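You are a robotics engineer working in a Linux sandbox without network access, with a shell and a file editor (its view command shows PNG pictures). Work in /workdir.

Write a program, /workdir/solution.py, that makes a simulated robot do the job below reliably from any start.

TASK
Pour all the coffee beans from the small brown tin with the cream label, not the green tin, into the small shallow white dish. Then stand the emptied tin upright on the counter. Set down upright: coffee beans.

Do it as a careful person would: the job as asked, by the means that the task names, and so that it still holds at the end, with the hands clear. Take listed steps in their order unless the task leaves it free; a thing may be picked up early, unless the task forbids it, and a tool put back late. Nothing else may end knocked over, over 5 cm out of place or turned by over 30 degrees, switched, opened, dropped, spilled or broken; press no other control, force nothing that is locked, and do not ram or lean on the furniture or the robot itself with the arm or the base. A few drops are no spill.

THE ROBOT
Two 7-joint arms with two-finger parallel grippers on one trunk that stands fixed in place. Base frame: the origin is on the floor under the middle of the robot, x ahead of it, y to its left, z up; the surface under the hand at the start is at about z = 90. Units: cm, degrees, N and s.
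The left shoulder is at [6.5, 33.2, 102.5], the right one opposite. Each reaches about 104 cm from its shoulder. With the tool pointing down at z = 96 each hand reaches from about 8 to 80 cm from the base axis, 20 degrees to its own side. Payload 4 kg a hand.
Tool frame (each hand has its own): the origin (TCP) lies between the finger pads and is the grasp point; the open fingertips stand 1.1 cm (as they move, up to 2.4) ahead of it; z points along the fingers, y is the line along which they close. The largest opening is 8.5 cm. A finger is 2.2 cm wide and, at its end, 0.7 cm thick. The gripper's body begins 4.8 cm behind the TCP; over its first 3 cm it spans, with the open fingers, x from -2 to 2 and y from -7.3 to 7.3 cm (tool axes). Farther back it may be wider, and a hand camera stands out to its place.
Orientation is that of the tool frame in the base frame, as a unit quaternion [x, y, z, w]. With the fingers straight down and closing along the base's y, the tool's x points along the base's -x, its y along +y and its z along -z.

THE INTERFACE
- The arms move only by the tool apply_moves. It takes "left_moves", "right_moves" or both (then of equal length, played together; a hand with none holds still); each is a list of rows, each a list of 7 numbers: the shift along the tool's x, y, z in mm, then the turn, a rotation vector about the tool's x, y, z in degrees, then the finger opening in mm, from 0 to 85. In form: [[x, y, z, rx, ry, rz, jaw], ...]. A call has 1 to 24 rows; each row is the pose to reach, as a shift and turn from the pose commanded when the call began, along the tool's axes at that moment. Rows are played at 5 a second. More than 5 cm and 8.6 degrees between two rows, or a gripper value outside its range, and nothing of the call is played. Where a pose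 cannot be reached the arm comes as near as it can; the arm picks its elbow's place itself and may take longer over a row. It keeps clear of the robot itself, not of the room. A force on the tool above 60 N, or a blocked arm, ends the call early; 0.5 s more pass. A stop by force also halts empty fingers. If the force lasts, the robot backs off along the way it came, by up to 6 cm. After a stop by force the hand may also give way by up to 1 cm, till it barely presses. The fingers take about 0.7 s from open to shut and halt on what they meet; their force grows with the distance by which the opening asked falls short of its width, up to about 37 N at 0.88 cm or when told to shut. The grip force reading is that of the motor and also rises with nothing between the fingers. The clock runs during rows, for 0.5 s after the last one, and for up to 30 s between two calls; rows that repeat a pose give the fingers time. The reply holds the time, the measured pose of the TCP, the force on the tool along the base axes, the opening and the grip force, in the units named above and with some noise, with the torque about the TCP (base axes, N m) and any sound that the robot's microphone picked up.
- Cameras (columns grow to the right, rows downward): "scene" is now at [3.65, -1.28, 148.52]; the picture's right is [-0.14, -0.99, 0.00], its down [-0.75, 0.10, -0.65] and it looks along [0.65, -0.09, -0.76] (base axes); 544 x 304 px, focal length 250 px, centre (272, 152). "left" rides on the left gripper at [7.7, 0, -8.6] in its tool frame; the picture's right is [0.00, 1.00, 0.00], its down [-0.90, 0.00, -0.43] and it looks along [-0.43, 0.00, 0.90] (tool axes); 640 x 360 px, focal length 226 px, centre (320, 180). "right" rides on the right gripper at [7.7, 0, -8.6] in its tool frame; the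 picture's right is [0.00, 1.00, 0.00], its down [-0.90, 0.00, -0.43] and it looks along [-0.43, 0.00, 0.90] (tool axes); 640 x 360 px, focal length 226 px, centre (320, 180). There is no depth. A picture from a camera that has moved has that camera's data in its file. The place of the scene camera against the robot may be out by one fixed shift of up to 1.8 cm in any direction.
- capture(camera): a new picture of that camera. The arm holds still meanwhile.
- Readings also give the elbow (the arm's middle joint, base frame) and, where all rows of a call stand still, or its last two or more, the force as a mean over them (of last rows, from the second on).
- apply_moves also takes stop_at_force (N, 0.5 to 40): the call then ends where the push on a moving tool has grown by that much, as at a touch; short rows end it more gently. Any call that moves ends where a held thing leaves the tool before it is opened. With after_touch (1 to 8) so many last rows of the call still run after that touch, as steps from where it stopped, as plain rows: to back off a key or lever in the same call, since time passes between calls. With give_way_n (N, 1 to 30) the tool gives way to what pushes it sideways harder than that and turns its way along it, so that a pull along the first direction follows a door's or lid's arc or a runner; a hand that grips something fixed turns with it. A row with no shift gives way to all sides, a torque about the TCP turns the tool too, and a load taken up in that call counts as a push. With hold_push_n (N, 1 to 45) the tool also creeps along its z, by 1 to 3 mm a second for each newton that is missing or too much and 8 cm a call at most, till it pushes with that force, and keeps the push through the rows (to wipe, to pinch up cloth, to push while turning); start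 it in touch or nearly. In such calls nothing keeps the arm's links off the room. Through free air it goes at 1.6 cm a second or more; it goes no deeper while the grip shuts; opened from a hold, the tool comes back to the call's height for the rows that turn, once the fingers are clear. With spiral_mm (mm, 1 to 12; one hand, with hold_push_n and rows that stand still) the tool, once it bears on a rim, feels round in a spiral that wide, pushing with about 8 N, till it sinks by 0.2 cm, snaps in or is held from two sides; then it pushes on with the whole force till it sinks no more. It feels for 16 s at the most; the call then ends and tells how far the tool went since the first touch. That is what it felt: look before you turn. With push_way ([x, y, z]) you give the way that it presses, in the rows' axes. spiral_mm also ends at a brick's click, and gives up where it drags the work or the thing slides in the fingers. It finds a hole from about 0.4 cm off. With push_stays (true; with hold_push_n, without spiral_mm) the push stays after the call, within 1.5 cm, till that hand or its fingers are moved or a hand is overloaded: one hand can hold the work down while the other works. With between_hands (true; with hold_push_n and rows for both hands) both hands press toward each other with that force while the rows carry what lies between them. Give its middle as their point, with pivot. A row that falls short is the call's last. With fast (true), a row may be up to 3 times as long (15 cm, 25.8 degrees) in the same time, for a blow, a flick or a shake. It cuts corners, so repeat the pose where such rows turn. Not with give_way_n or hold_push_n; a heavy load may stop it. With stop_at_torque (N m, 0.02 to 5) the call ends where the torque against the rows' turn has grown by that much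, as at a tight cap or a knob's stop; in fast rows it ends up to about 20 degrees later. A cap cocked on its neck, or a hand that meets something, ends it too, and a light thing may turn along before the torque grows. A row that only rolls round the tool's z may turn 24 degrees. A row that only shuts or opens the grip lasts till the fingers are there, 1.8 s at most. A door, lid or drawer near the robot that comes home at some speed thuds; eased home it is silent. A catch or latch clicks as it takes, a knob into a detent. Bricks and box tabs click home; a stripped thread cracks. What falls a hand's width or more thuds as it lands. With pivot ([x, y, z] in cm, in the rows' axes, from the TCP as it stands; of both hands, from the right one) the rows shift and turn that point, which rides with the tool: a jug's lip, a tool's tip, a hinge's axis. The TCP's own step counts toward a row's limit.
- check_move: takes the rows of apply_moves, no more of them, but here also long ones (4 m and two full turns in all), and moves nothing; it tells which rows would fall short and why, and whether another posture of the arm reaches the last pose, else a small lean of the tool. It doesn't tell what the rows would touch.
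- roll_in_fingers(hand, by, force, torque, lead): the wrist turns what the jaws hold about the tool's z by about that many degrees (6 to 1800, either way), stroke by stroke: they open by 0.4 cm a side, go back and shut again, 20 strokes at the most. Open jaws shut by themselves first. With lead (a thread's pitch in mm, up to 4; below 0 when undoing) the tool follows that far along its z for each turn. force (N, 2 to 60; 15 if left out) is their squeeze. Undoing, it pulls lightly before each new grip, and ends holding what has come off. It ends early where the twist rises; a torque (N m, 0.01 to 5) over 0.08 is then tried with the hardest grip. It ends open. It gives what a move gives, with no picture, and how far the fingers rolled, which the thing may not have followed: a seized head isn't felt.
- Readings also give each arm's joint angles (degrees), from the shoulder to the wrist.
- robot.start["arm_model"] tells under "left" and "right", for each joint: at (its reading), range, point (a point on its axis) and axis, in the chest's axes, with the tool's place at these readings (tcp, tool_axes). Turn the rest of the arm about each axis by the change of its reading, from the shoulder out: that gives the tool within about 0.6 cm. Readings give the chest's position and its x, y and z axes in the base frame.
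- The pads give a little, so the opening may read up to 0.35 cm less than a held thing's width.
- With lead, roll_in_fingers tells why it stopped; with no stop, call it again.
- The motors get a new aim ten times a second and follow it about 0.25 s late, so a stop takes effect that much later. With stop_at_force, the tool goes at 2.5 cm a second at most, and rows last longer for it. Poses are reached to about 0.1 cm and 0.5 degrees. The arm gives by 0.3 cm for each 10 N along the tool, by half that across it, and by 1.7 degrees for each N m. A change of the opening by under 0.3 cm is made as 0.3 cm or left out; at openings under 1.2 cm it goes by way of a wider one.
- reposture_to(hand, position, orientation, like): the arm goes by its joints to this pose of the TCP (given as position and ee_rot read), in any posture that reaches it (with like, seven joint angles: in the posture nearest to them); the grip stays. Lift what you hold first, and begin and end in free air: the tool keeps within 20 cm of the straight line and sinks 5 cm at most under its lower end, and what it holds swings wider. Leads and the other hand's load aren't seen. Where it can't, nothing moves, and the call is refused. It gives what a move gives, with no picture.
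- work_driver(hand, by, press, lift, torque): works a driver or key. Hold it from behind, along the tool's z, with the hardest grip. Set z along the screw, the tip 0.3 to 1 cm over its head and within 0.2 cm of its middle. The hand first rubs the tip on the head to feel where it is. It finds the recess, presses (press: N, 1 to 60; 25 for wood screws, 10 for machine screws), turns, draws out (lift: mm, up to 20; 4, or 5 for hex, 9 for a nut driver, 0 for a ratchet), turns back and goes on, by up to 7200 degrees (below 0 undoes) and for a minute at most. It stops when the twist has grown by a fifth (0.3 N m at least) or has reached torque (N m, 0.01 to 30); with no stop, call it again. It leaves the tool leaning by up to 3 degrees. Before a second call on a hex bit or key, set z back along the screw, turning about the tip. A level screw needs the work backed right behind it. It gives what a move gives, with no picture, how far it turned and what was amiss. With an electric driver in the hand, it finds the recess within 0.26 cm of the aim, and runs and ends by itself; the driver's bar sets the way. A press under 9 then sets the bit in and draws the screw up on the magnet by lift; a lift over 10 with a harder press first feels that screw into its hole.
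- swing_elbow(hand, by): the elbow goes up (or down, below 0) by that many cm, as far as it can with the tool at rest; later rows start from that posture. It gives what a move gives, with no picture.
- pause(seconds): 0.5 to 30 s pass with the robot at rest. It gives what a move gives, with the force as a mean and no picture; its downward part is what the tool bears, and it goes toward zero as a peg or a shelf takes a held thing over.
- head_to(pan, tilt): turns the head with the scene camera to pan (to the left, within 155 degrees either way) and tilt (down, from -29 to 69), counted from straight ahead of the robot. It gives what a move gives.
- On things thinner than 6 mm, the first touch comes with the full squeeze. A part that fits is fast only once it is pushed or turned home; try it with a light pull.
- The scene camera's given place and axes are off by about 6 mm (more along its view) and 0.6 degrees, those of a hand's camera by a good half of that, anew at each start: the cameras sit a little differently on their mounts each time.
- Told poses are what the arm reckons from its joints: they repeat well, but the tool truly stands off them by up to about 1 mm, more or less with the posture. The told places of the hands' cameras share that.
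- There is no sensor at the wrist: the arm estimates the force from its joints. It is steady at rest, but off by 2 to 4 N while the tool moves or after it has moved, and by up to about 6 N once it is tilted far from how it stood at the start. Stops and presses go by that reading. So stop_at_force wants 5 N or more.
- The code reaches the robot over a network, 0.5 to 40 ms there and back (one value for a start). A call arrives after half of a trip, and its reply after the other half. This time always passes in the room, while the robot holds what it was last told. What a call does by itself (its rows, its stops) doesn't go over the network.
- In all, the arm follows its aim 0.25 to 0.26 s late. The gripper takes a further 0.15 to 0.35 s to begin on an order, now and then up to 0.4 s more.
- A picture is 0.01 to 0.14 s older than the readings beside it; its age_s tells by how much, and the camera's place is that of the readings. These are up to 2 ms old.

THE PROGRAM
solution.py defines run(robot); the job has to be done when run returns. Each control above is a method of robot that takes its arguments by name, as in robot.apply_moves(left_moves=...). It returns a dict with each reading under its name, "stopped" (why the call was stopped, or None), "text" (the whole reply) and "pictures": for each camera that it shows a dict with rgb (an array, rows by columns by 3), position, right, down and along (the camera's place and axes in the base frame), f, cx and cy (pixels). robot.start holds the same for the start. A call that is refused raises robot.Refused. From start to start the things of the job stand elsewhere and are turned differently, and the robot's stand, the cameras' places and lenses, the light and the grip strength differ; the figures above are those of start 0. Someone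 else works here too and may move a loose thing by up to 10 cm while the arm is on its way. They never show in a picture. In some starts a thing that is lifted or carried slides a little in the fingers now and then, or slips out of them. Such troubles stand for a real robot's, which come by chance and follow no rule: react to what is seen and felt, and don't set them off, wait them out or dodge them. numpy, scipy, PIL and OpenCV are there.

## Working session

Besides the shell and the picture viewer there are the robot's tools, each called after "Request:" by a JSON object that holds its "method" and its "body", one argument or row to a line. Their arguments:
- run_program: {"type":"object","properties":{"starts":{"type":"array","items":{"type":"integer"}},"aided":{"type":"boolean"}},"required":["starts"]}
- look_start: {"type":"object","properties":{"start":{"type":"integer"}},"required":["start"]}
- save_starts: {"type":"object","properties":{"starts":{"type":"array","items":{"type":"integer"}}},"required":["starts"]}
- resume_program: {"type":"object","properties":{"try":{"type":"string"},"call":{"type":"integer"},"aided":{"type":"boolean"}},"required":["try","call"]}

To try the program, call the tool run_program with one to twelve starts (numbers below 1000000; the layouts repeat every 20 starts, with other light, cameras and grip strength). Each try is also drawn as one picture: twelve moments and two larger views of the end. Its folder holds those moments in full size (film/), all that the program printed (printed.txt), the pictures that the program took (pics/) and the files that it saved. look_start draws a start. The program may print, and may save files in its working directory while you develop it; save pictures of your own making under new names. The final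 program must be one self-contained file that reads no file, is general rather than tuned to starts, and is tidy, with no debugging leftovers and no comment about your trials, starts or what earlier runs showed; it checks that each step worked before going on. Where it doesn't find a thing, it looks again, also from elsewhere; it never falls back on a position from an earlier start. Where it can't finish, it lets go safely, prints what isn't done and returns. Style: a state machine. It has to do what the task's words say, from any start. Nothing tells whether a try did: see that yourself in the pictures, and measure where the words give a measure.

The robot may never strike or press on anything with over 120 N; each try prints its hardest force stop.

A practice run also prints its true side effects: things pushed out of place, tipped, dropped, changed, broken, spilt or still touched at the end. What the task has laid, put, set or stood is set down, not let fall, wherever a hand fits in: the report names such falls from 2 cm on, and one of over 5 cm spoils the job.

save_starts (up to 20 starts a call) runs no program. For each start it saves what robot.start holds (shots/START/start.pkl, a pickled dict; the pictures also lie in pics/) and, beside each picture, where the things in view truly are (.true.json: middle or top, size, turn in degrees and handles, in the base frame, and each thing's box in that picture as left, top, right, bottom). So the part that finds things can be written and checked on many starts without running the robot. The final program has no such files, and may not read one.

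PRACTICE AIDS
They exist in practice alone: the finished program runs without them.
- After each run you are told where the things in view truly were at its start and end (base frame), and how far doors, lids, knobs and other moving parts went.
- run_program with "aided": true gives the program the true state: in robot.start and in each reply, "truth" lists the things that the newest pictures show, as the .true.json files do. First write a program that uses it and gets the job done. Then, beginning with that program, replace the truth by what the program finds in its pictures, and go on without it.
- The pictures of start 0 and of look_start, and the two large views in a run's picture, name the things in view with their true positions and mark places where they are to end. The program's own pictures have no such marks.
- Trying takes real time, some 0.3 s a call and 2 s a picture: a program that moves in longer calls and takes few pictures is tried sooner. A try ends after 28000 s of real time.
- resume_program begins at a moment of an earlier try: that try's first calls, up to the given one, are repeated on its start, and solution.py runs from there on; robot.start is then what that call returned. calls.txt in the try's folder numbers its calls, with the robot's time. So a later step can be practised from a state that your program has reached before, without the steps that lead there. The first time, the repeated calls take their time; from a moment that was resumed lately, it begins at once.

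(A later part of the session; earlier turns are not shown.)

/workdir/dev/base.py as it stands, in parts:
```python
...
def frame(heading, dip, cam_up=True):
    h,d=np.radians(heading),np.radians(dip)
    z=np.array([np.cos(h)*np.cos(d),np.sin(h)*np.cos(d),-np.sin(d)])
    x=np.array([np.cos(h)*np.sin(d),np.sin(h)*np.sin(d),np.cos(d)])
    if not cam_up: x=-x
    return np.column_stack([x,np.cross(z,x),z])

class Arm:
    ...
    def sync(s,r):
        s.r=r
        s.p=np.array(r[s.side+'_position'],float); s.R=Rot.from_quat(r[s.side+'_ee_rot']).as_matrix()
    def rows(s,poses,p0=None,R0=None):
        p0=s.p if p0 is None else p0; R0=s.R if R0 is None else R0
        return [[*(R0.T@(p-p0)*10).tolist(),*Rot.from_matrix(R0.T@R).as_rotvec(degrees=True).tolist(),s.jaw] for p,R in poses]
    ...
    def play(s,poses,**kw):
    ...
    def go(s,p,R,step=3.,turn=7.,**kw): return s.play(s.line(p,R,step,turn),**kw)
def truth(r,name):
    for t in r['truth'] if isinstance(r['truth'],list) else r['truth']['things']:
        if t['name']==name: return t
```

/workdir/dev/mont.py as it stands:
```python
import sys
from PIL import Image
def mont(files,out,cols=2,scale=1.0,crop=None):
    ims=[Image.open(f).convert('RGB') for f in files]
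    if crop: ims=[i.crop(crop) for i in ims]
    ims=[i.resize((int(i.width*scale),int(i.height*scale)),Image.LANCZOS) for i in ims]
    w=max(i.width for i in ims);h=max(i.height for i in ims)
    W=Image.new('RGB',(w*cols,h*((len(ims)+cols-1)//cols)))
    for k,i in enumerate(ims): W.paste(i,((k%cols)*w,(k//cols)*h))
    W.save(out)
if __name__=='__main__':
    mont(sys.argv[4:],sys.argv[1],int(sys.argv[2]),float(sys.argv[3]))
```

View /workdir/runs/003_start0/film.png

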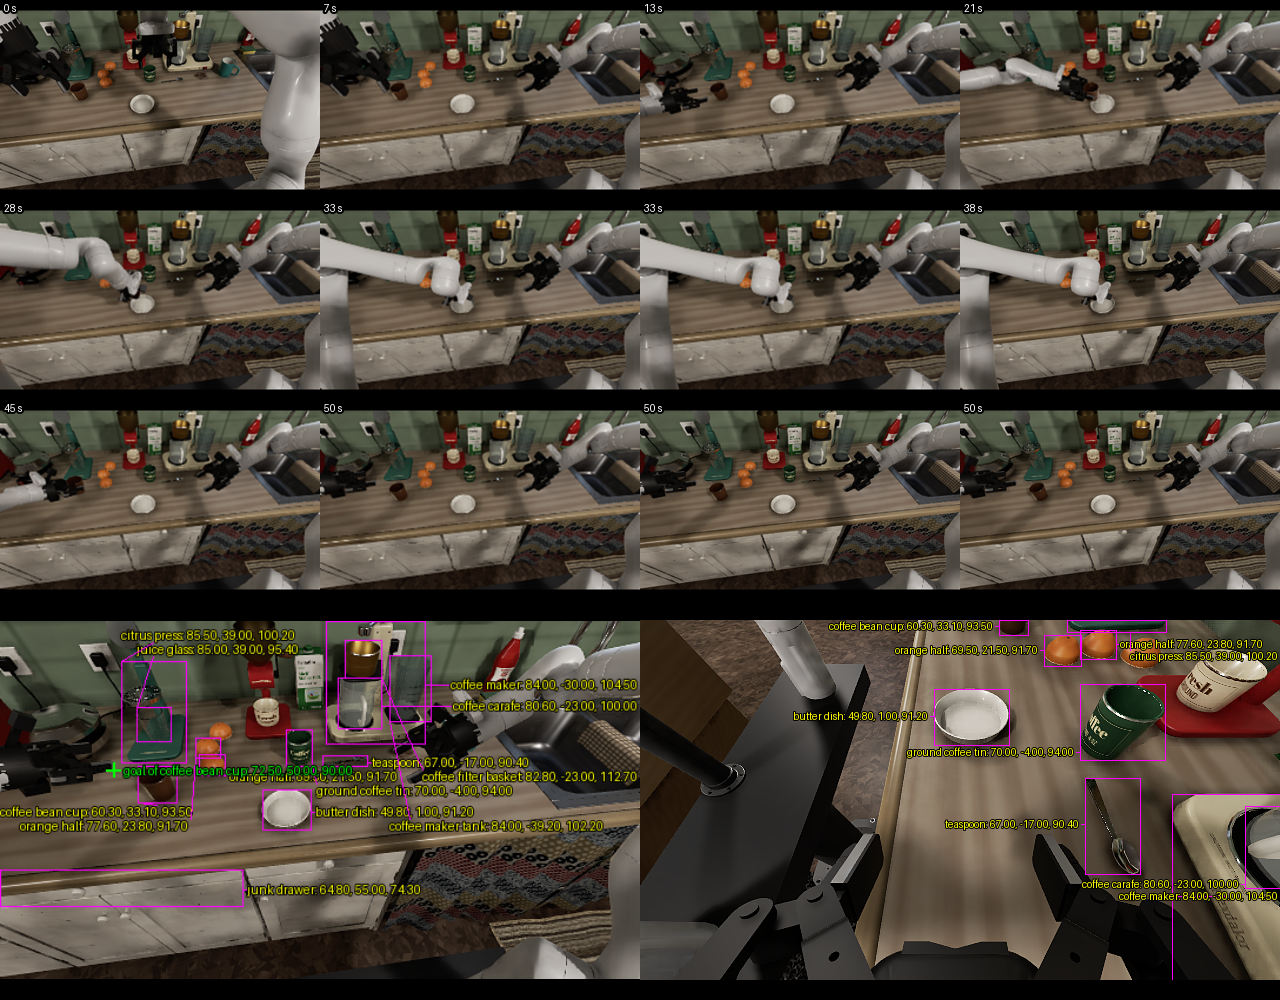

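```bash
cd /workdir; P=runs/003_start0/pics; python3 dev/mont.py pics/a.png 3 1 $P/007_left.png $P/009_left.png $P/013_left.png $P/018_left.png $P/019_right.png $P/025_left.png $P/026_right.png $P/044_left.png $P/045_right.png
```

```text
(no output)
```

View /workdir/pics/a.png

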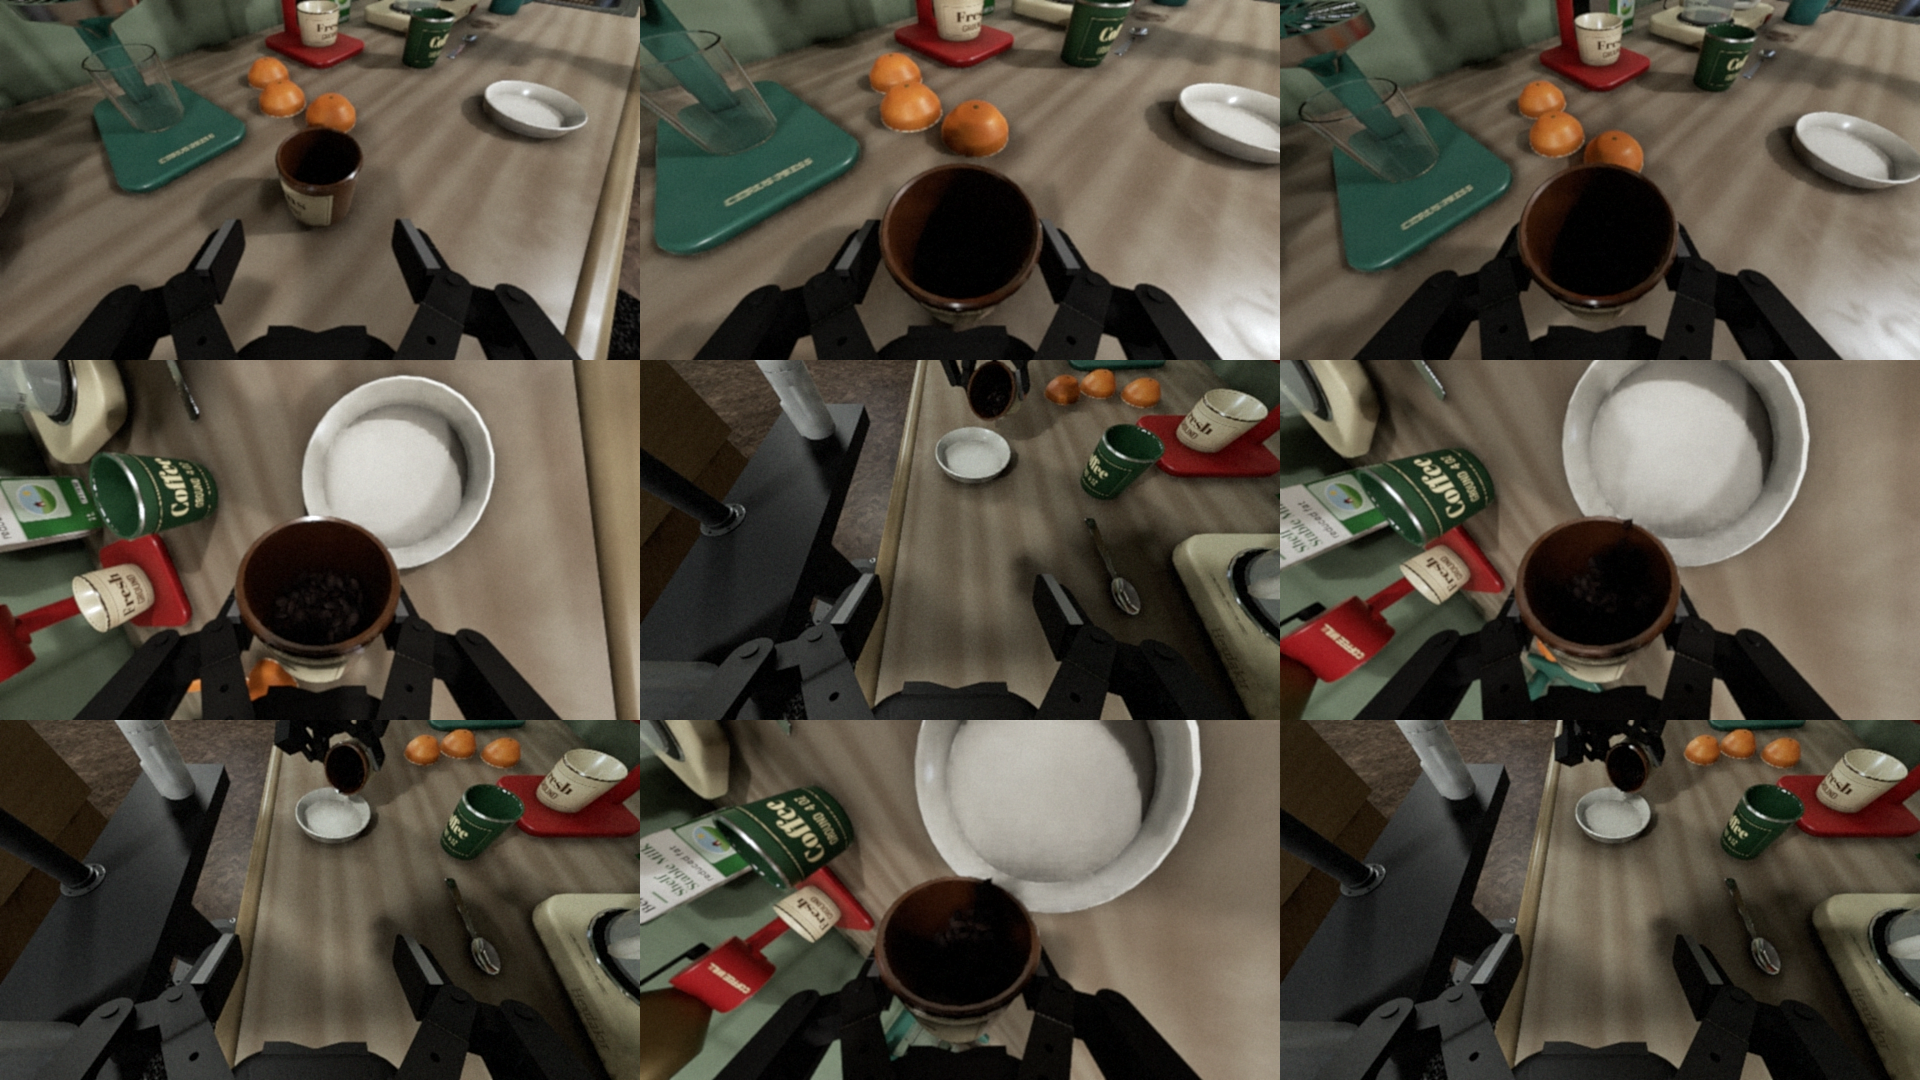

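```bash
cd /workdir; cat >> dev/base.py <<'E'
UP=np.array([0,0,1.])
def rot(axis,deg): return Rot.from_rotvec(np.asarray(axis,float)*deg,degrees=True).as_matrix()
def short(r,side='left'):
    print(r['time_s'],r[side+'_position'],r[side+'_contact_force'],r[side+'_width'],r[side+'_grip_force'],r[side+'_joint angles'],r['stopped'],[l for l in r['text'].split('\n') if not l.startswith(('left','right','chest','head','time'))])
L1,L2,L3=42.07,31.43,30.95
def ikq(side,P,R):
    P=np.atleast_2d(P); R=R.reshape(-1,3,3); sg=1 if side=='left' else -1
    S=np.array([6,33*sg,102.5])
    W=P-L3*R[:,:,2]; d=W-S; D=np.linalg.norm(d,axis=1)
    yaw=np.arctan2(d[:,1],d[:,0]); el=np.arctan2(d[:,2],np.hypot(d[:,0],d[:,1]))
    j4=np.arccos(np.clip((D*D-L1*L1-L2*L2)/(2*L1*L2),-1,1))
    j2=np.pi/2-el-np.arctan2(L2*np.sin(j4),L1+L2*np.cos(j4))
    F=Rot.from_euler('ZY',np.c_[yaw,j2+j4]).as_matrix()
    M=np.transpose(F,(0,2,1))@R@np.diag([-1,-1,1.])
    j6=np.arccos(M[:,2,2]); j5=np.unwrap(np.arctan2(M[:,1,2],M[:,0,2])); j7=np.unwrap(np.arctan2(M[:,2,1],-M[:,2,0]))
    return np.degrees(np.c_[-sg*yaw,j2,0*j2,j4,sg*j5,j6,sg*j7])
def repost(A,p,R):
    like=ikq(A.side,np.array(p,float),R)[0].round(1).tolist(); print('like',like)
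    r=A.robot.reposture_to(hand=A.side,position=list(map(float,p)),orientation=Rot.from_matrix(R).as_quat().tolist(),like=like); short(r,A.side); A.sync(r)
E
cat dev/base.py > solution.py; cat >> solution.py <<'E'
def run(robot):
    tin=np.array(truth(robot.start,'coffee bean cup')['centre']); dish=np.array(truth(robot.start,'butter dish')['centre'])
    L=Arm(robot,'left'); R=Arm(robot,'right')
    r=R.go([40,-40,117],R.R)
    repost(R,[46,-22,100],frame(80,25))
    e=25; G=frame(-45,e); g=np.array([tin[0],tin[1],94.5])
    repost(L,g-G[:,2]*9+UP*10,G)
    short(L.go(g-G[:,2]*9,G))
    short(L.go(g,G,step=1.5))
    L.jaw=0; short(L.go(g,G))
    short(L.go(g+UP*4,G,step=1))
    psi,phi=-125,30
    u=np.array([np.cos(np.radians(psi)),np.sin(np.radians(psi)),0]); v=np.cross(UP,u)
    R0=frame(psi+phi,e)
    def pose(th):
        lip=np.array([dish[0],dish[1],93.2+7*max(0,np.cos(np.radians(th)))])-1.5*u
        T=rot(v,th)
        return lip+T@(-3.5*u-2.5*UP),T@R0
    short(L.go(*pose(0),step=2,turn=5))
    print(robot.check_move(left_moves=L.rows([pose(t) for t in np.arange(10,141,10)]))['text'])
    short(L.play([pose(t) for t in np.arange(4,61,4)])); print(ikq('left',L.p,L.R).round())
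    for a in range(60,135,10):
        short(L.play([pose(t) for t in np.arange(a+1,a+11,1)])); print(ikq('left',L.p,L.R).round()); robot.capture(camera='left'); r=robot.capture(camera='right')
    robot.capture(camera='scene')
    print(r['truth'])
    short(L.play([pose(t) for t in np.arange(135,59,-5)])); robot.capture(camera='left'); robot.capture(camera='right')
    short(L.play([pose(t) for t in np.arange(55,-1,-5)]))
    short(L.go(g+UP*4,G,step=2,turn=5))
    short(L.go(g,G,step=1))
    L.jaw=85; short(L.go(g,G))
    short(L.go(g-G[:,2]*9,G)); robot.capture(camera='left')
    short(L.go(g-G[:,2]*9+UP*10,G)); robot.capture(camera='scene')
E
```

```text
(no output)
```

Request:
{"method": "run_program", "body": {
  "starts": [0],
  "aided": true
}}

```text
start 0: the program ran to its end; ended at 64 s after 46 calls; force stops 0; side effects: something was spilt; picture: runs/004_start0/film.png
truly, at the start (base frame, cm): coffee bean cup middle [60.4, 32.8, 93.5], turned 156.0 degrees; butter dish middle [50.1, 1.4, 91.2], turned 177.0 degrees; main counter top [72.5, 50.0, 90.0], turned 180.0 degrees; ground coffee tin middle [70.0, -4.0, 94.0], turned -90.0 degrees; teaspoon middle [67.0, -17.0, 90.4], turned -176.0 degrees; coffee filter basket middle [82.8, -23.0, 112.7], turned -90.0 degrees; coffee mill crank middle [89.0, -1.5, 111.1], turned to 0.0 degrees (shut 0.0, open 360.0); orange half middle [69.5, 21.5, 91.7], turned 180.0 degrees; coffee carafe middle [80.6, -23.0, 100.0], turned 180.0 degrees
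truly, at the end (base frame, cm): coffee bean cup middle [61.1, 32.3, 93.5], turned 165.0 degrees; butter dish middle [48.1, -1.8, 91.2], turned 171.0 degrees; main counter top [72.5, 50.0, 90.0], turned 180.0 degrees; teaspoon middle [67.0, -17.0, 90.4], turned -176.0 degrees; orange half middle [69.5, 21.5, 91.7], turned 180.0 degrees; ground coffee tin middle [70.0, -4.0, 94.0], turned -90.0 degrees; orange half middle [77.6, 23.8, 91.7], turned 180.0 degrees; juice glass middle [85.0, 39.0, 95.4], turned 180.0 degrees; coffee maker switch middle [74.2, -39.0, 92.0], turned to -8.0 degrees (shut -8.0, open 8.0); tea drawer middle [65.3, -8.9, 74.5], slid to 0.0 (shut 0.0, open 42.1); citrus press middle [85.5, 39.0, 100.2], turned -90.0 degrees; coffee carafe middle [80.6, -23.0, 100.0], turned 180.0 degrees; coffee mug middle [68.1, -51.2, 94.8], turned -140.0 degrees; coffee filter basket middle [82.8, -23.0, 112.7], turned -90.0 degrees; junk drawer middle [64.8, 55.0, 74.3], slid to 0.0 (shut 0.0, open 42.1); orange half middle [85.5, 20.5, 91.7], turned 180.0 degrees
truly, parts that move: coffee mill crank turns from 0 (shut) to 360 (open) degrees: 0 at the start, 0 to 0 on the way, 0 at the end; coffee maker switch turns from -8 (shut) to 8 (open) degrees: -8 at the start, -8 to -8 on the way, -8 at the end; tea drawer slides from 0 (shut) to 421 (open) mm: 0 at the start, 0 to 0 on the way, 0 at the end; waffle iron switch turns from -8 (shut) to 8 (open) degrees: -8 at the start, -8 to -8 on the way, -8 at the end; junk drawer slides from 0 (shut) to 421 (open) mm: 0 at the start, 0 to 0 on the way, 0 at the end
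, 0.8], 'yaw': -176.0, 'tilt': 0, 'foot_top_z': [89.9, 90.9]}, {'name': 'orange half', 'centre': [69.5, 21.5, 91.7], 'size': [7.2, 7.2, 3.5], 'yaw': 180.0, 'tilt': 0, 'foot_top_z': [90.0, 93.5]}, {'name': 'tea drawer', 'centre': [65.3, -8.9, 74.5], 'handles': [[41.6, -8.9, 76.5]], 'moves': 'slides', 'axis': [-1.0, 0.0, 0.0], 'now': 0.0, 'shut_open': [0.0, 42.1]}, {'name': 'coffee maker switch', 'centre': [74.2, -39.0, 92.0], 'handles': [[73.7, -39.0, 92.4]], 'moves': 'turns', 'axis': [0.0, 1.0, 0.0], 'pivot': [74.5, -39.0, 92.0], 'now': -8.0, 'shut_open': [-8.0, 8.0]}, {'name': 'orange half', 'centre': [77.6, 23.8, 91.7], 'size': [7.2, 7.2, 3.5], 'yaw': 180.0, 'tilt': 0, 'foot_top_z': [90.0, 93.5]}, {'name': 'coffee carafe', 'centre': [80.6, -23.0, 100.0], 'size': [15.5, 10.9, 12.5], 'yaw': 180.0, 'tilt': 0, 'foot_top_z': [93.7, 106.2], 'handles': [[73.6, -23.0, 100.8]]}, {'name': 'coffee mug', 'centre': [68.1, -51.2, 94.8], 'size': [11.7, 7.8, 9.5], 'yaw': -140.0, 'tilt': 0, 'foot_top_z': [90.0, 99.5], 'handles': [[64.1, -54.5, 95.4]]}, {'name': 'grounds cup', 'centre': [88.5, 5.0, 94.6], 'size': [8.0, 7.8, 6.0], 'yaw': -90.0, 'tilt': 0, 'foot_top_z': [91.6, 97.6]}, {'name': 'coffee filter basket', 'centre': [82.8, -23.0, 112.7], 'size': [9.6, 9.4, 6.5], 'yaw': -90.0, 'tilt': 0, 'foot_top_z': [109.4, 115.9]}, {'name': 'orange half', 'centre': [85.5, 20.5, 91.7], 'size': [7.2, 7.2, 3.5], 'yaw': 180.0, 'tilt': 0, 'foot_top_z': [90.0, 93.5]}, {'name': 'coffee mill', 'centre': [90.0, 5.0, 105.2], 'size': [15.0, 19.0, 30.5], 'yaw': -90.0, 'tilt': 0, 'foot_top_z': [90.0, 120.5]}, {'name': 'coffee maker', 'centre': [84.0, -30.0, 104.5], 'size': [31.0, 19.0, 29.0], 'yaw': -90.0, 'tilt': 0, 'foot_top_z': [90.0, 119.0]}]
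51.4 [53.21, 5.74, 98.55] [-0.1, 1.6, -0.6] 6.77 36.4 [24.5, 19.0, -3.4, 102.2, -6.9, 32.2, 88.1] None []
54.4 [53.08, 5.46, 97.77] [1.5, 2.4, 0.9] 6.77 37.0 [-17.4, 45.5, -27.2, 94.8, -55.4, 61.3, 127.9] None []
58.0 [60.42, 32.76, 98.49] [2.2, 0.4, -0.4] 6.72 37.4 [-44.7, 34.8, -21.1, 113.8, -82.9, 49.8, 141.6] None []
59.4 [60.63, 32.43, 95.8] [5.2, 0.0, 22.7] 6.77 36.8 [-44.1, 38.6, -21.2, 114.9, -86.6, 48.5, 148.7] None []
61.4 [60.62, 32.44, 95.79] [1.4, 1.3, -1.0] 8.53 0.1 [-44.1, 38.5, -21.2, 115.0, -86.7, 48.5, 148.8] None []
62.5 [54.56, 38.49, 98.29] [2.6, 1.0, 0.7] 8.53 0.1 [-54.0, 33.1, -17.2, 117.1, -75.6, 58.2, 143.8] None []
63.9 [54.58, 38.51, 108.31] [2.7, 1.0, 0.3] 8.53 0.1 [-54.2, 21.3, -16.7, 110.3, -69.2, 65.6, 124.9] None []
```

```bash
cd /workdir; cut -c1-330 runs/004_start0/printed.txt; P=runs/004_start0/pics; ls $P/*.png | xargs -n1 basename | tr '\n' ' '; python3 - <<'E'
import glob,sys
sys.path.insert(0,'dev')
from mont import mont
l=sorted(glob.glob('runs/004_start0/pics/*_left.png'))[1:]
r=sorted(glob.glob('runs/004_start0/pics/*_right.png'))[1:]
mont(l[1:10],'pics/a.png',3,1.3,(120,0,520,330))
mont(r[1:10],'pics/b.png',3,2,(200,0,460,200))
E
```

```text
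like [-25.3, 30.0, 0.0, 115.4, -63.4, 77.8, 145.9]
8.5 [45.96, -21.97, 100.0] [1.1, -0.7, -1.1] 8.53 0.2 [-26.5, 30.0, -1.4, 115.6, -63.1, 77.2, 145.9] None []
like [-41.4, 20.3, 0.0, 110.5, -72.7, 71.4, 127.2]
13.8 [54.63, 38.62, 108.32] [1.7, 0.0, 1.3] 8.53 0.0 [-40.5, 20.3, 1.5, 110.5, -72.7, 72.1, 127.5] None []
15.2 [54.63, 38.5, 98.3] [2.0, 0.7, 0.8] 8.53 0.0 [-41.2, 31.8, 0.4, 117.2, -79.3, 67.3, 146.3] None []
16.9 [60.43, 32.67, 94.51] [1.7, 1.1, 0.3] 8.53 0.0 [-32.2, 37.9, -3.7, 115.9, -91.3, 58.7, 150.8] None []
18.5 [60.38, 32.7, 94.48] [2.5, 0.6, 0.3] 6.72 37.4 [-32.3, 37.9, -3.7, 115.9, -91.2, 58.7, 150.9] None []
19.8 [60.36, 32.67, 98.46] [1.5, 0.7, -1.8] 6.8 36.7 [-32.1, 32.6, -3.4, 114.7, -87.6, 59.1, 143.2] None []
23.4 [52.95, 5.37, 97.69] [1.9, 1.9, -0.3] 6.8 36.3 [-9.3, 43.0, -14.0, 95.1, -62.6, 68.2, 132.4] None []
every row is in reach
27.0 [53.24, 5.73, 98.59] [0.7, 0.6, -0.7] 6.77 36.6 [31.4, 19.0, 6.1, 101.9, -13.9, 33.7, 94.7] None []
[[ 27.  19.   0. 102.  -9.  33.  91.]]
29.5 [53.07, 5.45, 98.11] [1.2, 1.2, -0.9] 6.77 36.2 [45.8, 19.2, 15.5, 103.4, 2.1, 30.8, 79.3] None []
[[ 34.  19.   0. 104.  14.  31.  69.]]
32.1 [52.71, 5.06, 97.43] [1.6, 1.1, -1.2] 6.77 36.9 [60.5, 21.6, 25.8, 105.0, 17.1, 29.8, 64.4] None []
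[[ 42.  21.   0. 105.  36.  34.  47.]]
34.6 [52.42, 4.62, 96.69] [2.6, -0.2, -1.0] 6.77 36.6 [75.2, 26.9, 37.8, 106.2, 27.1, 30.0, 53.0] None []
[[ 49.  24.   0. 105.  53.  40.  31.]]
37.2 [52.09, 4.03, 97.12] [1.7, -0.4, -2.0] 6.77 37.2 [84.7, 32.4, 44.6, 105.5, 34.3, 33.4, 45.3] None []
[[ 55.  27.   0. 105.  62.  50.  23.]]
39.8 [51.62, 3.47, 97.42] [2.0, -0.2, -2.8] 6.77 37.0 [91.3, 38.9, 48.9, 104.6, 39.3, 37.1, 40.0] None []
[[ 60.  32.   0. 104.  68.  59.  18.]]
42.4 [51.27, 2.85, 97.49] [2.7, 0.5, -2.1] 6.77 37.2 [94.9, 45.8, 49.9, 103.2, 44.6, 42.0, 34.4] None []
[[ 64.  37.   0. 102.  72.  68.  15.]]
45.0 [50.81, 2.25, 97.51] [1.6, 0.9, -2.7] 6.77 37.0 [93.2, 49.6, 42.5, 101.4, 54.5, 51.6, 26.5] None []
[[ 67.  43.   0. 101.  76.  76.  13.]]
47.6 [50.4, 1.63, 97.41] [1.6, 0.4, -0.8] 6.77 36.8 [94.5, 56.0, 42.0, 99.7, 57.6, 57.2, 23.9] None []
[[69. 50.  0. 99. 79. 85. 12.]]
[{'name': 'coffee bean cup', 'centre': [51.5, 2.8, 99.1], 'size': [7.0, 6.8, 7.0], 'yaw': 172.0, 'tilt': 139, 'foot_top_z': [93.2, 104.9]}, {'name': 'butter dish', 'centre': [48.1, -1.7, 91.2], 'size': [12.0, 11.7, 2.3], 'yaw': 171.0, 'tilt': 0, 'foot_top_z': [90.0, 92.3]}, {'name': 'main counter', 'top': [72.5, 50.0, 90.0], 'si
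51.4 [53.21, 5.74, 98.55] [-0.1, 1.6, -0.6] 6.77 36.4 [24.5, 19.0, -3.4, 102.2, -6.9, 32.2, 88.1] None []
54.4 [53.08, 5.46, 97.77] [1.5, 2.4, 0.9] 6.77 37.0 [-17.4, 45.5, -27.2, 94.8, -55.4, 61.3, 127.9] None []
58.0 [60.42, 32.76, 98.49] [2.2, 0.4, -0.4] 6.72 37.4 [-44.7, 34.8, -21.1, 113.8, -82.9, 49.8, 141.6] None []
59.4 [60.63, 32.43, 95.8] [5.2, 0.0, 22.7] 6.77 36.8 [-44.1, 38.6, -21.2, 114.9, -86.6, 48.5, 148.7] None []
61.4 [60.62, 32.44, 95.79] [1.4, 1.3, -1.0] 8.53 0.1 [-44.1, 38.5, -21.2, 115.0, -86.7, 48.5, 148.8] None []
62.5 [54.56, 38.49, 98.29] [2.6, 1.0, 0.7] 8.53 0.1 [-54.0, 33.1, -17.2, 117.1, -75.6, 58.2, 143.8] None []
63.9 [54.58, 38.51, 108.31] [2.7, 1.0, 0.3] 8.53 0.1 [-54.2, 21.3, -16.7, 110.3, -69.2, 65.6, 124.9] None []
000_left.png 000_right.png 000_scene.png 016_left.png 017_right.png 020_left.png 021_right.png 023_left.png 024_right.png 027_left.png 028_right.png 030_left.png 031_right.png 034_left.png 035_right.png 037_left.png 038_right.png 041_left.png 042_right.png 043_scene.png 045_left.png 046_right.png 054_left.png 056_scene.png 
```

View /workdir/pics/a.png

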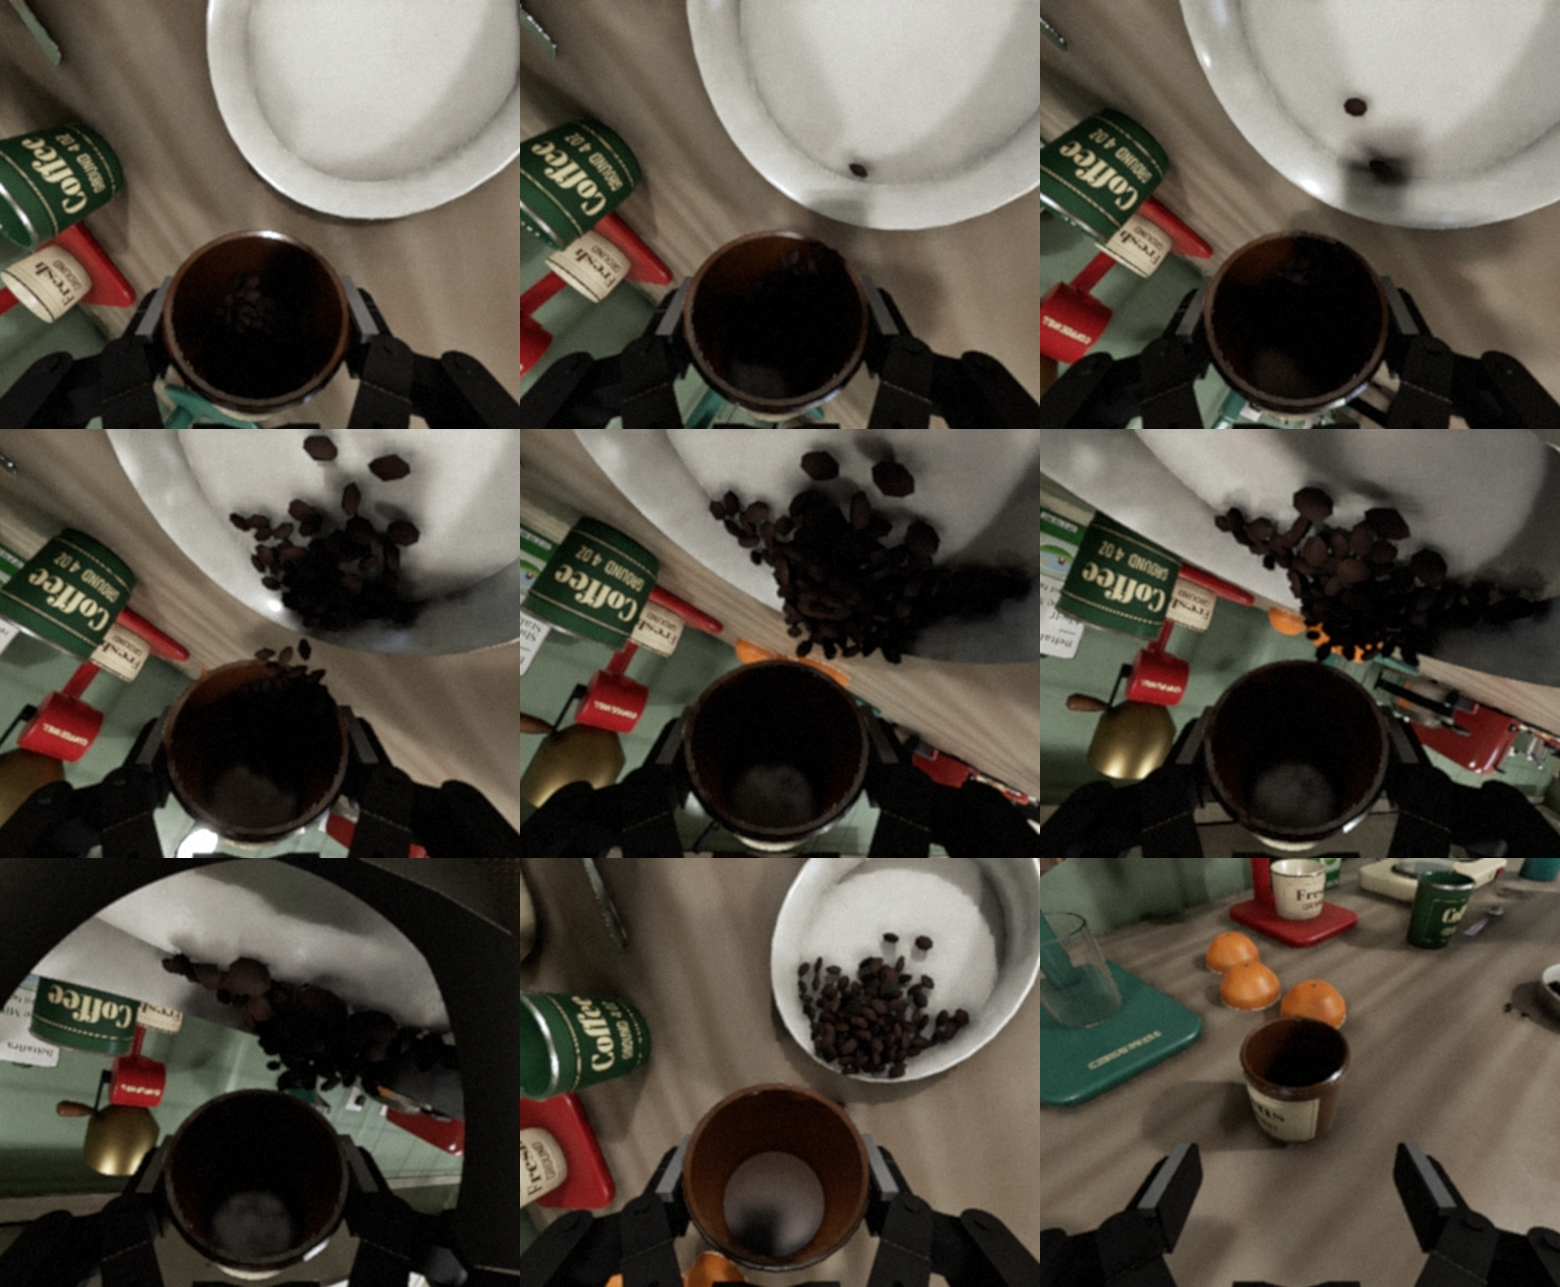

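View /workdir/pics/b.png

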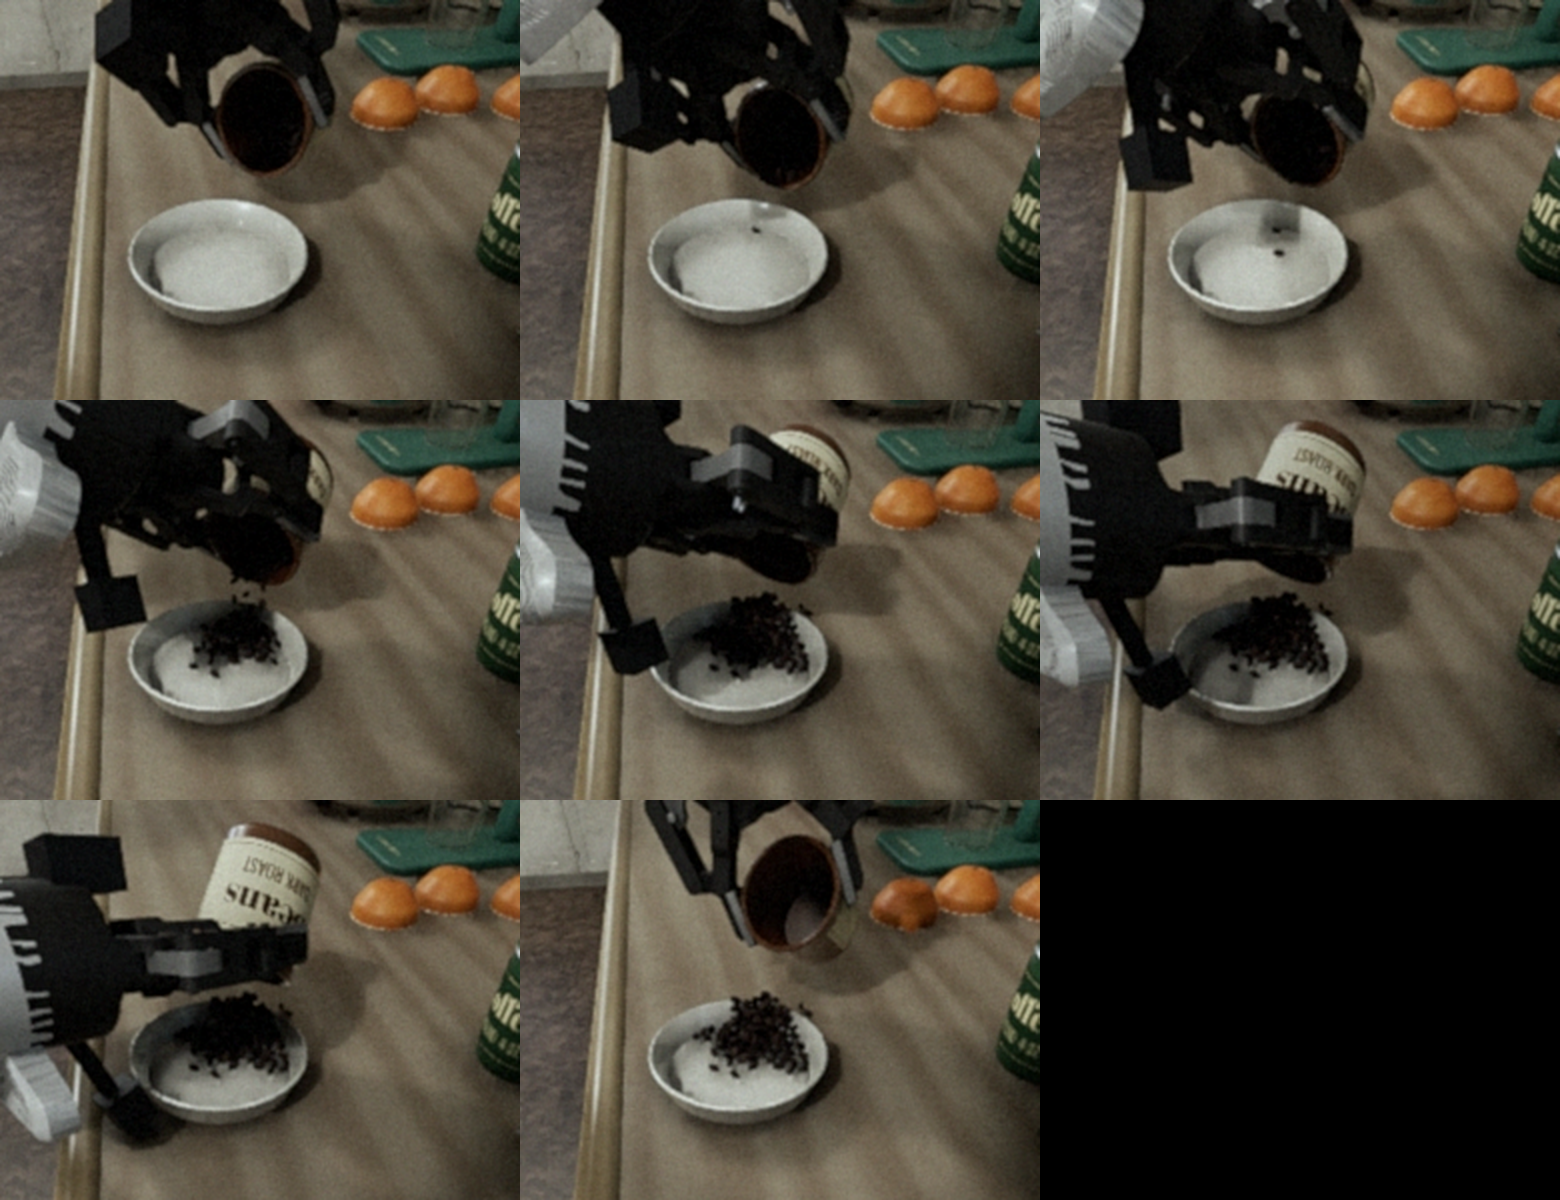

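```bash
cd /workdir; cat > dev/util.py <<'E'
import json,numpy as np,cv2
from PIL import Image
def load(path):
    path=path.replace('.png','')
    d=json.load(open(path+'.json'))
    for k in('position','right','down','along'): d[k]=np.array(d[k])
    d['rgb']=np.array(Image.open(path+'.png').convert('RGB'))
    return d
def proj(p,X):
    d=np.asarray(X)-p['position']; z=d@p['along']
    return np.stack([p['cx']+p['f']*(d@p['right'])/z,p['cy']+p['f']*(d@p['down'])/z],-1),z
def toolpose(p):
    Rc=np.column_stack([p['right'],p['down'],p['along']])
    s,c=0.4312,0.9022
    M=np.column_stack([[0,1,0],[-c,0,-s],[-s,0,c]])
    R=Rc@M.T
    return p['position']-R@np.array([7.66,0,-8.65]),R
E
cat dev/base.py > solution.py; cat >> solution.py <<'E'
def run(robot):
    L=Arm(robot,'left'); R=Arm(robot,'right')
    r=R.go([40,-40,117],R.R)
    repost(L,[50,12,112],frame(-20,85))
    L.go([50,12,112],frame(0,90))
    repost(R,[52,-14,122],frame(90,-20))
    robot.capture(camera='left'); robot.capture(camera='right')
    L.go([50,12,112],frame(-90,90))
    robot.capture(camera='left'); robot.capture(camera='right')
    L.jaw=67; L.go(L.p,L.R)
    robot.capture(camera='left'); robot.capture(camera='right')
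    L.go([50,12,112],frame(0,90))
    L.go([50,12,112],frame(90,90))
    robot.capture(camera='left'); robot.capture(camera='right')
E
```

```text
(no output)
```

Request:
{"method": "run_program", "body": {
  "starts": [0],
  "aided": true
}}

```text
start 0: the program crashed; ended at 14 s after 4 calls; force stops 0; side effects: none; picture: runs/005_start0/film.png
truly, at the start (base frame, cm): coffee bean cup middle [60.4, 32.8, 93.5], turned 156.0 degrees; butter dish middle [50.1, 1.4, 91.2], turned 177.0 degrees; main counter top [72.5, 50.0, 90.0], turned 180.0 degrees; ground coffee tin middle [70.0, -4.0, 94.0], turned -90.0 degrees; teaspoon middle [67.0, -17.0, 90.4], turned -176.0 degrees; coffee filter basket middle [82.8, -23.0, 112.7], turned -90.0 degrees; coffee mill crank middle [89.0, -1.5, 111.1], turned to 0.0 degrees (shut 0.0, open 360.0); orange half middle [69.5, 21.5, 91.7], turned 180.0 degrees; coffee carafe middle [80.6, -23.0, 100.0], turned 180.0 degrees
truly, at the end (base frame, cm): coffee bean cup middle [60.4, 32.8, 93.5], turned 156.0 degrees; butter dish middle [50.1, 1.4, 91.2], turned 177.0 degrees; main counter top [72.5, 50.0, 90.0], turned 180.0 degrees; orange half middle [69.5, 21.5, 91.7], turned 180.0 degrees; ground coffee tin middle [70.0, -4.0, 94.0], turned -90.0 degrees; orange half middle [77.6, 23.8, 91.7], turned 180.0 degrees; coffee mug middle [68.1, -51.2, 94.8], turned -140.0 degrees; coffee mill crank middle [89.0, -1.5, 111.1], turned to 0.0 degrees (shut 0.0, open 360.0); teaspoon middle [67.0, -17.0, 90.4], turned -176.0 degrees; orange half middle [85.5, 20.5, 91.7], turned 180.0 degrees; coffee maker switch middle [74.2, -39.0, 92.0], turned to -8.0 degrees (shut -8.0, open 8.0); coffee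 mill middle [90.0, 5.0, 105.2], turned -90.0 degrees; grounds cup middle [88.5, 5.0, 94.6], turned -90.0 degrees
truly, parts that move: coffee mill crank turns from 0 (shut) to 360 (open) degrees: 0 at the start, 0 to 0 on the way, 0 at the end; coffee maker switch turns from -8 (shut) to 8 (open) degrees: -8 at the start, -8 to -8 on the way, -8 at the end
like [25.8, 20.4, 0.0, 68.0, 0.5, 86.7, -5.8]
13.2 [49.97, 12.0, 112.03] [-0.2, -0.3, 0.6] 8.53 0.1 [25.7, 20.4, 0.1, 67.9, 0.3, 86.8, -5.5] None []
like [-12.4, 39.1, 0.0, 100.0, -94.5, 113.0, 136.0]
Traceback (most recent call last):
  File "solution.py", line 64, in run
    repost(R,[52,-14,122],frame(90,-20))
    ~~~~~~^^^^^^^^^^^^^^^^^^^^^^^^^^^^^^
  File "solution.py", line 58, in repost
    r=A.robot.reposture_to(hand=A.side,position=list(map(float,p)),orientation=Rot.from_matrix(R).as_quat().tolist(),like=like); short(r,A.side); A.sync(r)
Refused: it found no way there; nothing moved
```

```bash
cd /workdir; cat dev/base.py > solution.py; cat >> solution.py <<'E'
def run(robot):
    L=Arm(robot,'left'); R=Arm(robot,'right')
    r=R.go([40,-40,117],R.R)
    F=frame(0,0)
    repost(L,[68,14,110],F)
    repost(R,[54,-10,112],frame(90,5))
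    robot.capture(camera='left'); robot.capture(camera='right')
    L.go(L.p,F@rot(UP,90))
    robot.capture(camera='left'); robot.capture(camera='right')
    L.jaw=67; L.go(L.p,L.R)
    robot.capture(camera='left'); robot.capture(camera='right')
    L.go(L.p,F); L.go(L.p,F@rot(UP,-90))
    robot.capture(camera='left'); robot.capture(camera='right')
E
```

```text
(no output)
```

Request:
{"method": "run_program", "body": {
  "starts": [0],
  "aided": true
}}

```text
start 0: the program ran to its end; ended at 37 s after 15 calls; force stops 0; side effects: none; picture: runs/006_start0/film.png
truly, at the start (base frame, cm): coffee bean cup middle [60.4, 32.8, 93.5], turned 156.0 degrees; butter dish middle [50.1, 1.4, 91.2], turned 177.0 degrees; main counter top [72.5, 50.0, 90.0], turned 180.0 degrees; ground coffee tin middle [70.0, -4.0, 94.0], turned -90.0 degrees; teaspoon middle [67.0, -17.0, 90.4], turned -176.0 degrees; coffee filter basket middle [82.8, -23.0, 112.7], turned -90.0 degrees; coffee mill crank middle [89.0, -1.5, 111.1], turned to 0.0 degrees (shut 0.0, open 360.0); orange half middle [69.5, 21.5, 91.7], turned 180.0 degrees; coffee carafe middle [80.6, -23.0, 100.0], turned 180.0 degrees
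truly, at the end (base frame, cm): coffee bean cup middle [60.4, 32.8, 93.5], turned 156.0 degrees; butter dish middle [50.1, 1.4, 91.2], turned 177.0 degrees; main counter top [72.5, 50.0, 90.0], turned 180.0 degrees; orange half middle [69.5, 21.5, 91.7], turned 180.0 degrees; orange half middle [77.6, 23.8, 91.7], turned 180.0 degrees; ground coffee tin middle [70.0, -4.0, 94.0], turned -90.0 degrees; coffee mill crank middle [89.0, -1.5, 111.1], turned to 0.0 degrees (shut 0.0, open 360.0); orange half middle [85.5, 20.5, 91.7], turned 180.0 degrees; coffee mill middle [90.0, 5.0, 105.2], turned -90.0 degrees; teaspoon middle [67.0, -17.0, 90.4], turned -176.0 degrees; grounds cup middle [88.5, 5.0, 94.6], turned -90.0 degrees; coffee filter basket middle [82.8, -23.0, 112.7], turned -90.0 degrees; coffee carafe middle [80.6, -23.0, 100.0], turned 180.0 degrees; juice glass middle [85.0, 39.0, 95.4], turned 180.0 degrees; citrus press middle [85.5, 39.0, 100.2], turned -90.0 degrees; coffee maker shower arm middle [86.1, -25.9, 120.3], turned to 0.0 degrees (shut 0.0, open 80.0)
truly, parts that move: coffee mill crank turns from 0 (shut) to 360 (open) degrees: 0 at the start, 0 to 0 on the way, 0 at the end; coffee maker switch turns from -8 (shut) to 8 (open) degrees: -8 at the start, -8 to -8 on the way, -8 at the end; citrus press lever turns from 0 (shut) to 100 (open) degrees: 100 at the start, 100 to 100 on the way, 100 at the end; coffee maker shower arm turns from 0 (shut) to 80 (open) degrees: 0 at the start, 0 to 0 on the way, 0 at the end
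like [31.5, 32.1, 0.0, 121.4, 145.6, 67.6, -165.4]
20.3 [68.0, 14.0, 109.99] [1.2, 0.9, 0.2] 8.53 0.0 [28.2, 32.5, -4.5, 121.2, 145.3, 69.3, -163.3] None []
like [-9.3, 37.3, 0.0, 95.3, -80.0, 93.4, 133.3]
25.8 [54.01, -9.99, 111.96] [0.3, 2.6, -2.0] 8.53 0.1 [-8.7, 37.3, 1.0, 95.2, -80.1, 94.0, 133.4] None []
```

```bash
cd /workdir; ls runs/006_start0/pics/*.png; cat > dev/grid.py <<'E'
import glob
from util import *
ls=sorted(glob.glob('../runs/006_start0/pics/*_left.png'))[1:]; rs=sorted(glob.glob('../runs/006_start0/pics/*_right.png'))[1:]
out=[]
for k,(l,r) in enumerate(zip(ls,rs)):
    p,R=toolpose(load(l)); c=load(r)
    im=(255*(c['rgb']/255.)**0.55).astype('uint8'); S=2.5
    im=cv2.resize(im,None,fx=S,fy=S,interpolation=cv2.INTER_CUBIC)
    ax=0 if k==0 else 1
    for a in range(-10,13,2):
        for z in range(-34,4,2):
            v=np.zeros(3);v[ax]=a;v[2]=z
            uv,_=proj(c,p+R@v); q=tuple(((uv)*S).astype(int))
            cv2.circle(im,q,3 if (a%10==0 and z%10==0) else 1,(255,0,0) if a==0 or z%10==0 else (255,255,0),-1)
    out.append(im[:620,400:1200])
Image.fromarray(np.vstack([np.hstack(out[:2]),np.hstack(out[2:])])).save('../pics/a.png')
E
cd dev; python3 grid.py
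```

```text
runs/006_start0/pics/000_left.png
runs/006_start0/pics/000_right.png
runs/006_start0/pics/000_scene.png
runs/006_start0/pics/006_left.png
runs/006_start0/pics/007_right.png
runs/006_start0/pics/009_left.png
runs/006_start0/pics/010_right.png
runs/006_start0/pics/012_left.png
runs/006_start0/pics/013_right.png
runs/006_start0/pics/017_left.png
runs/006_start0/pics/018_right.png
```

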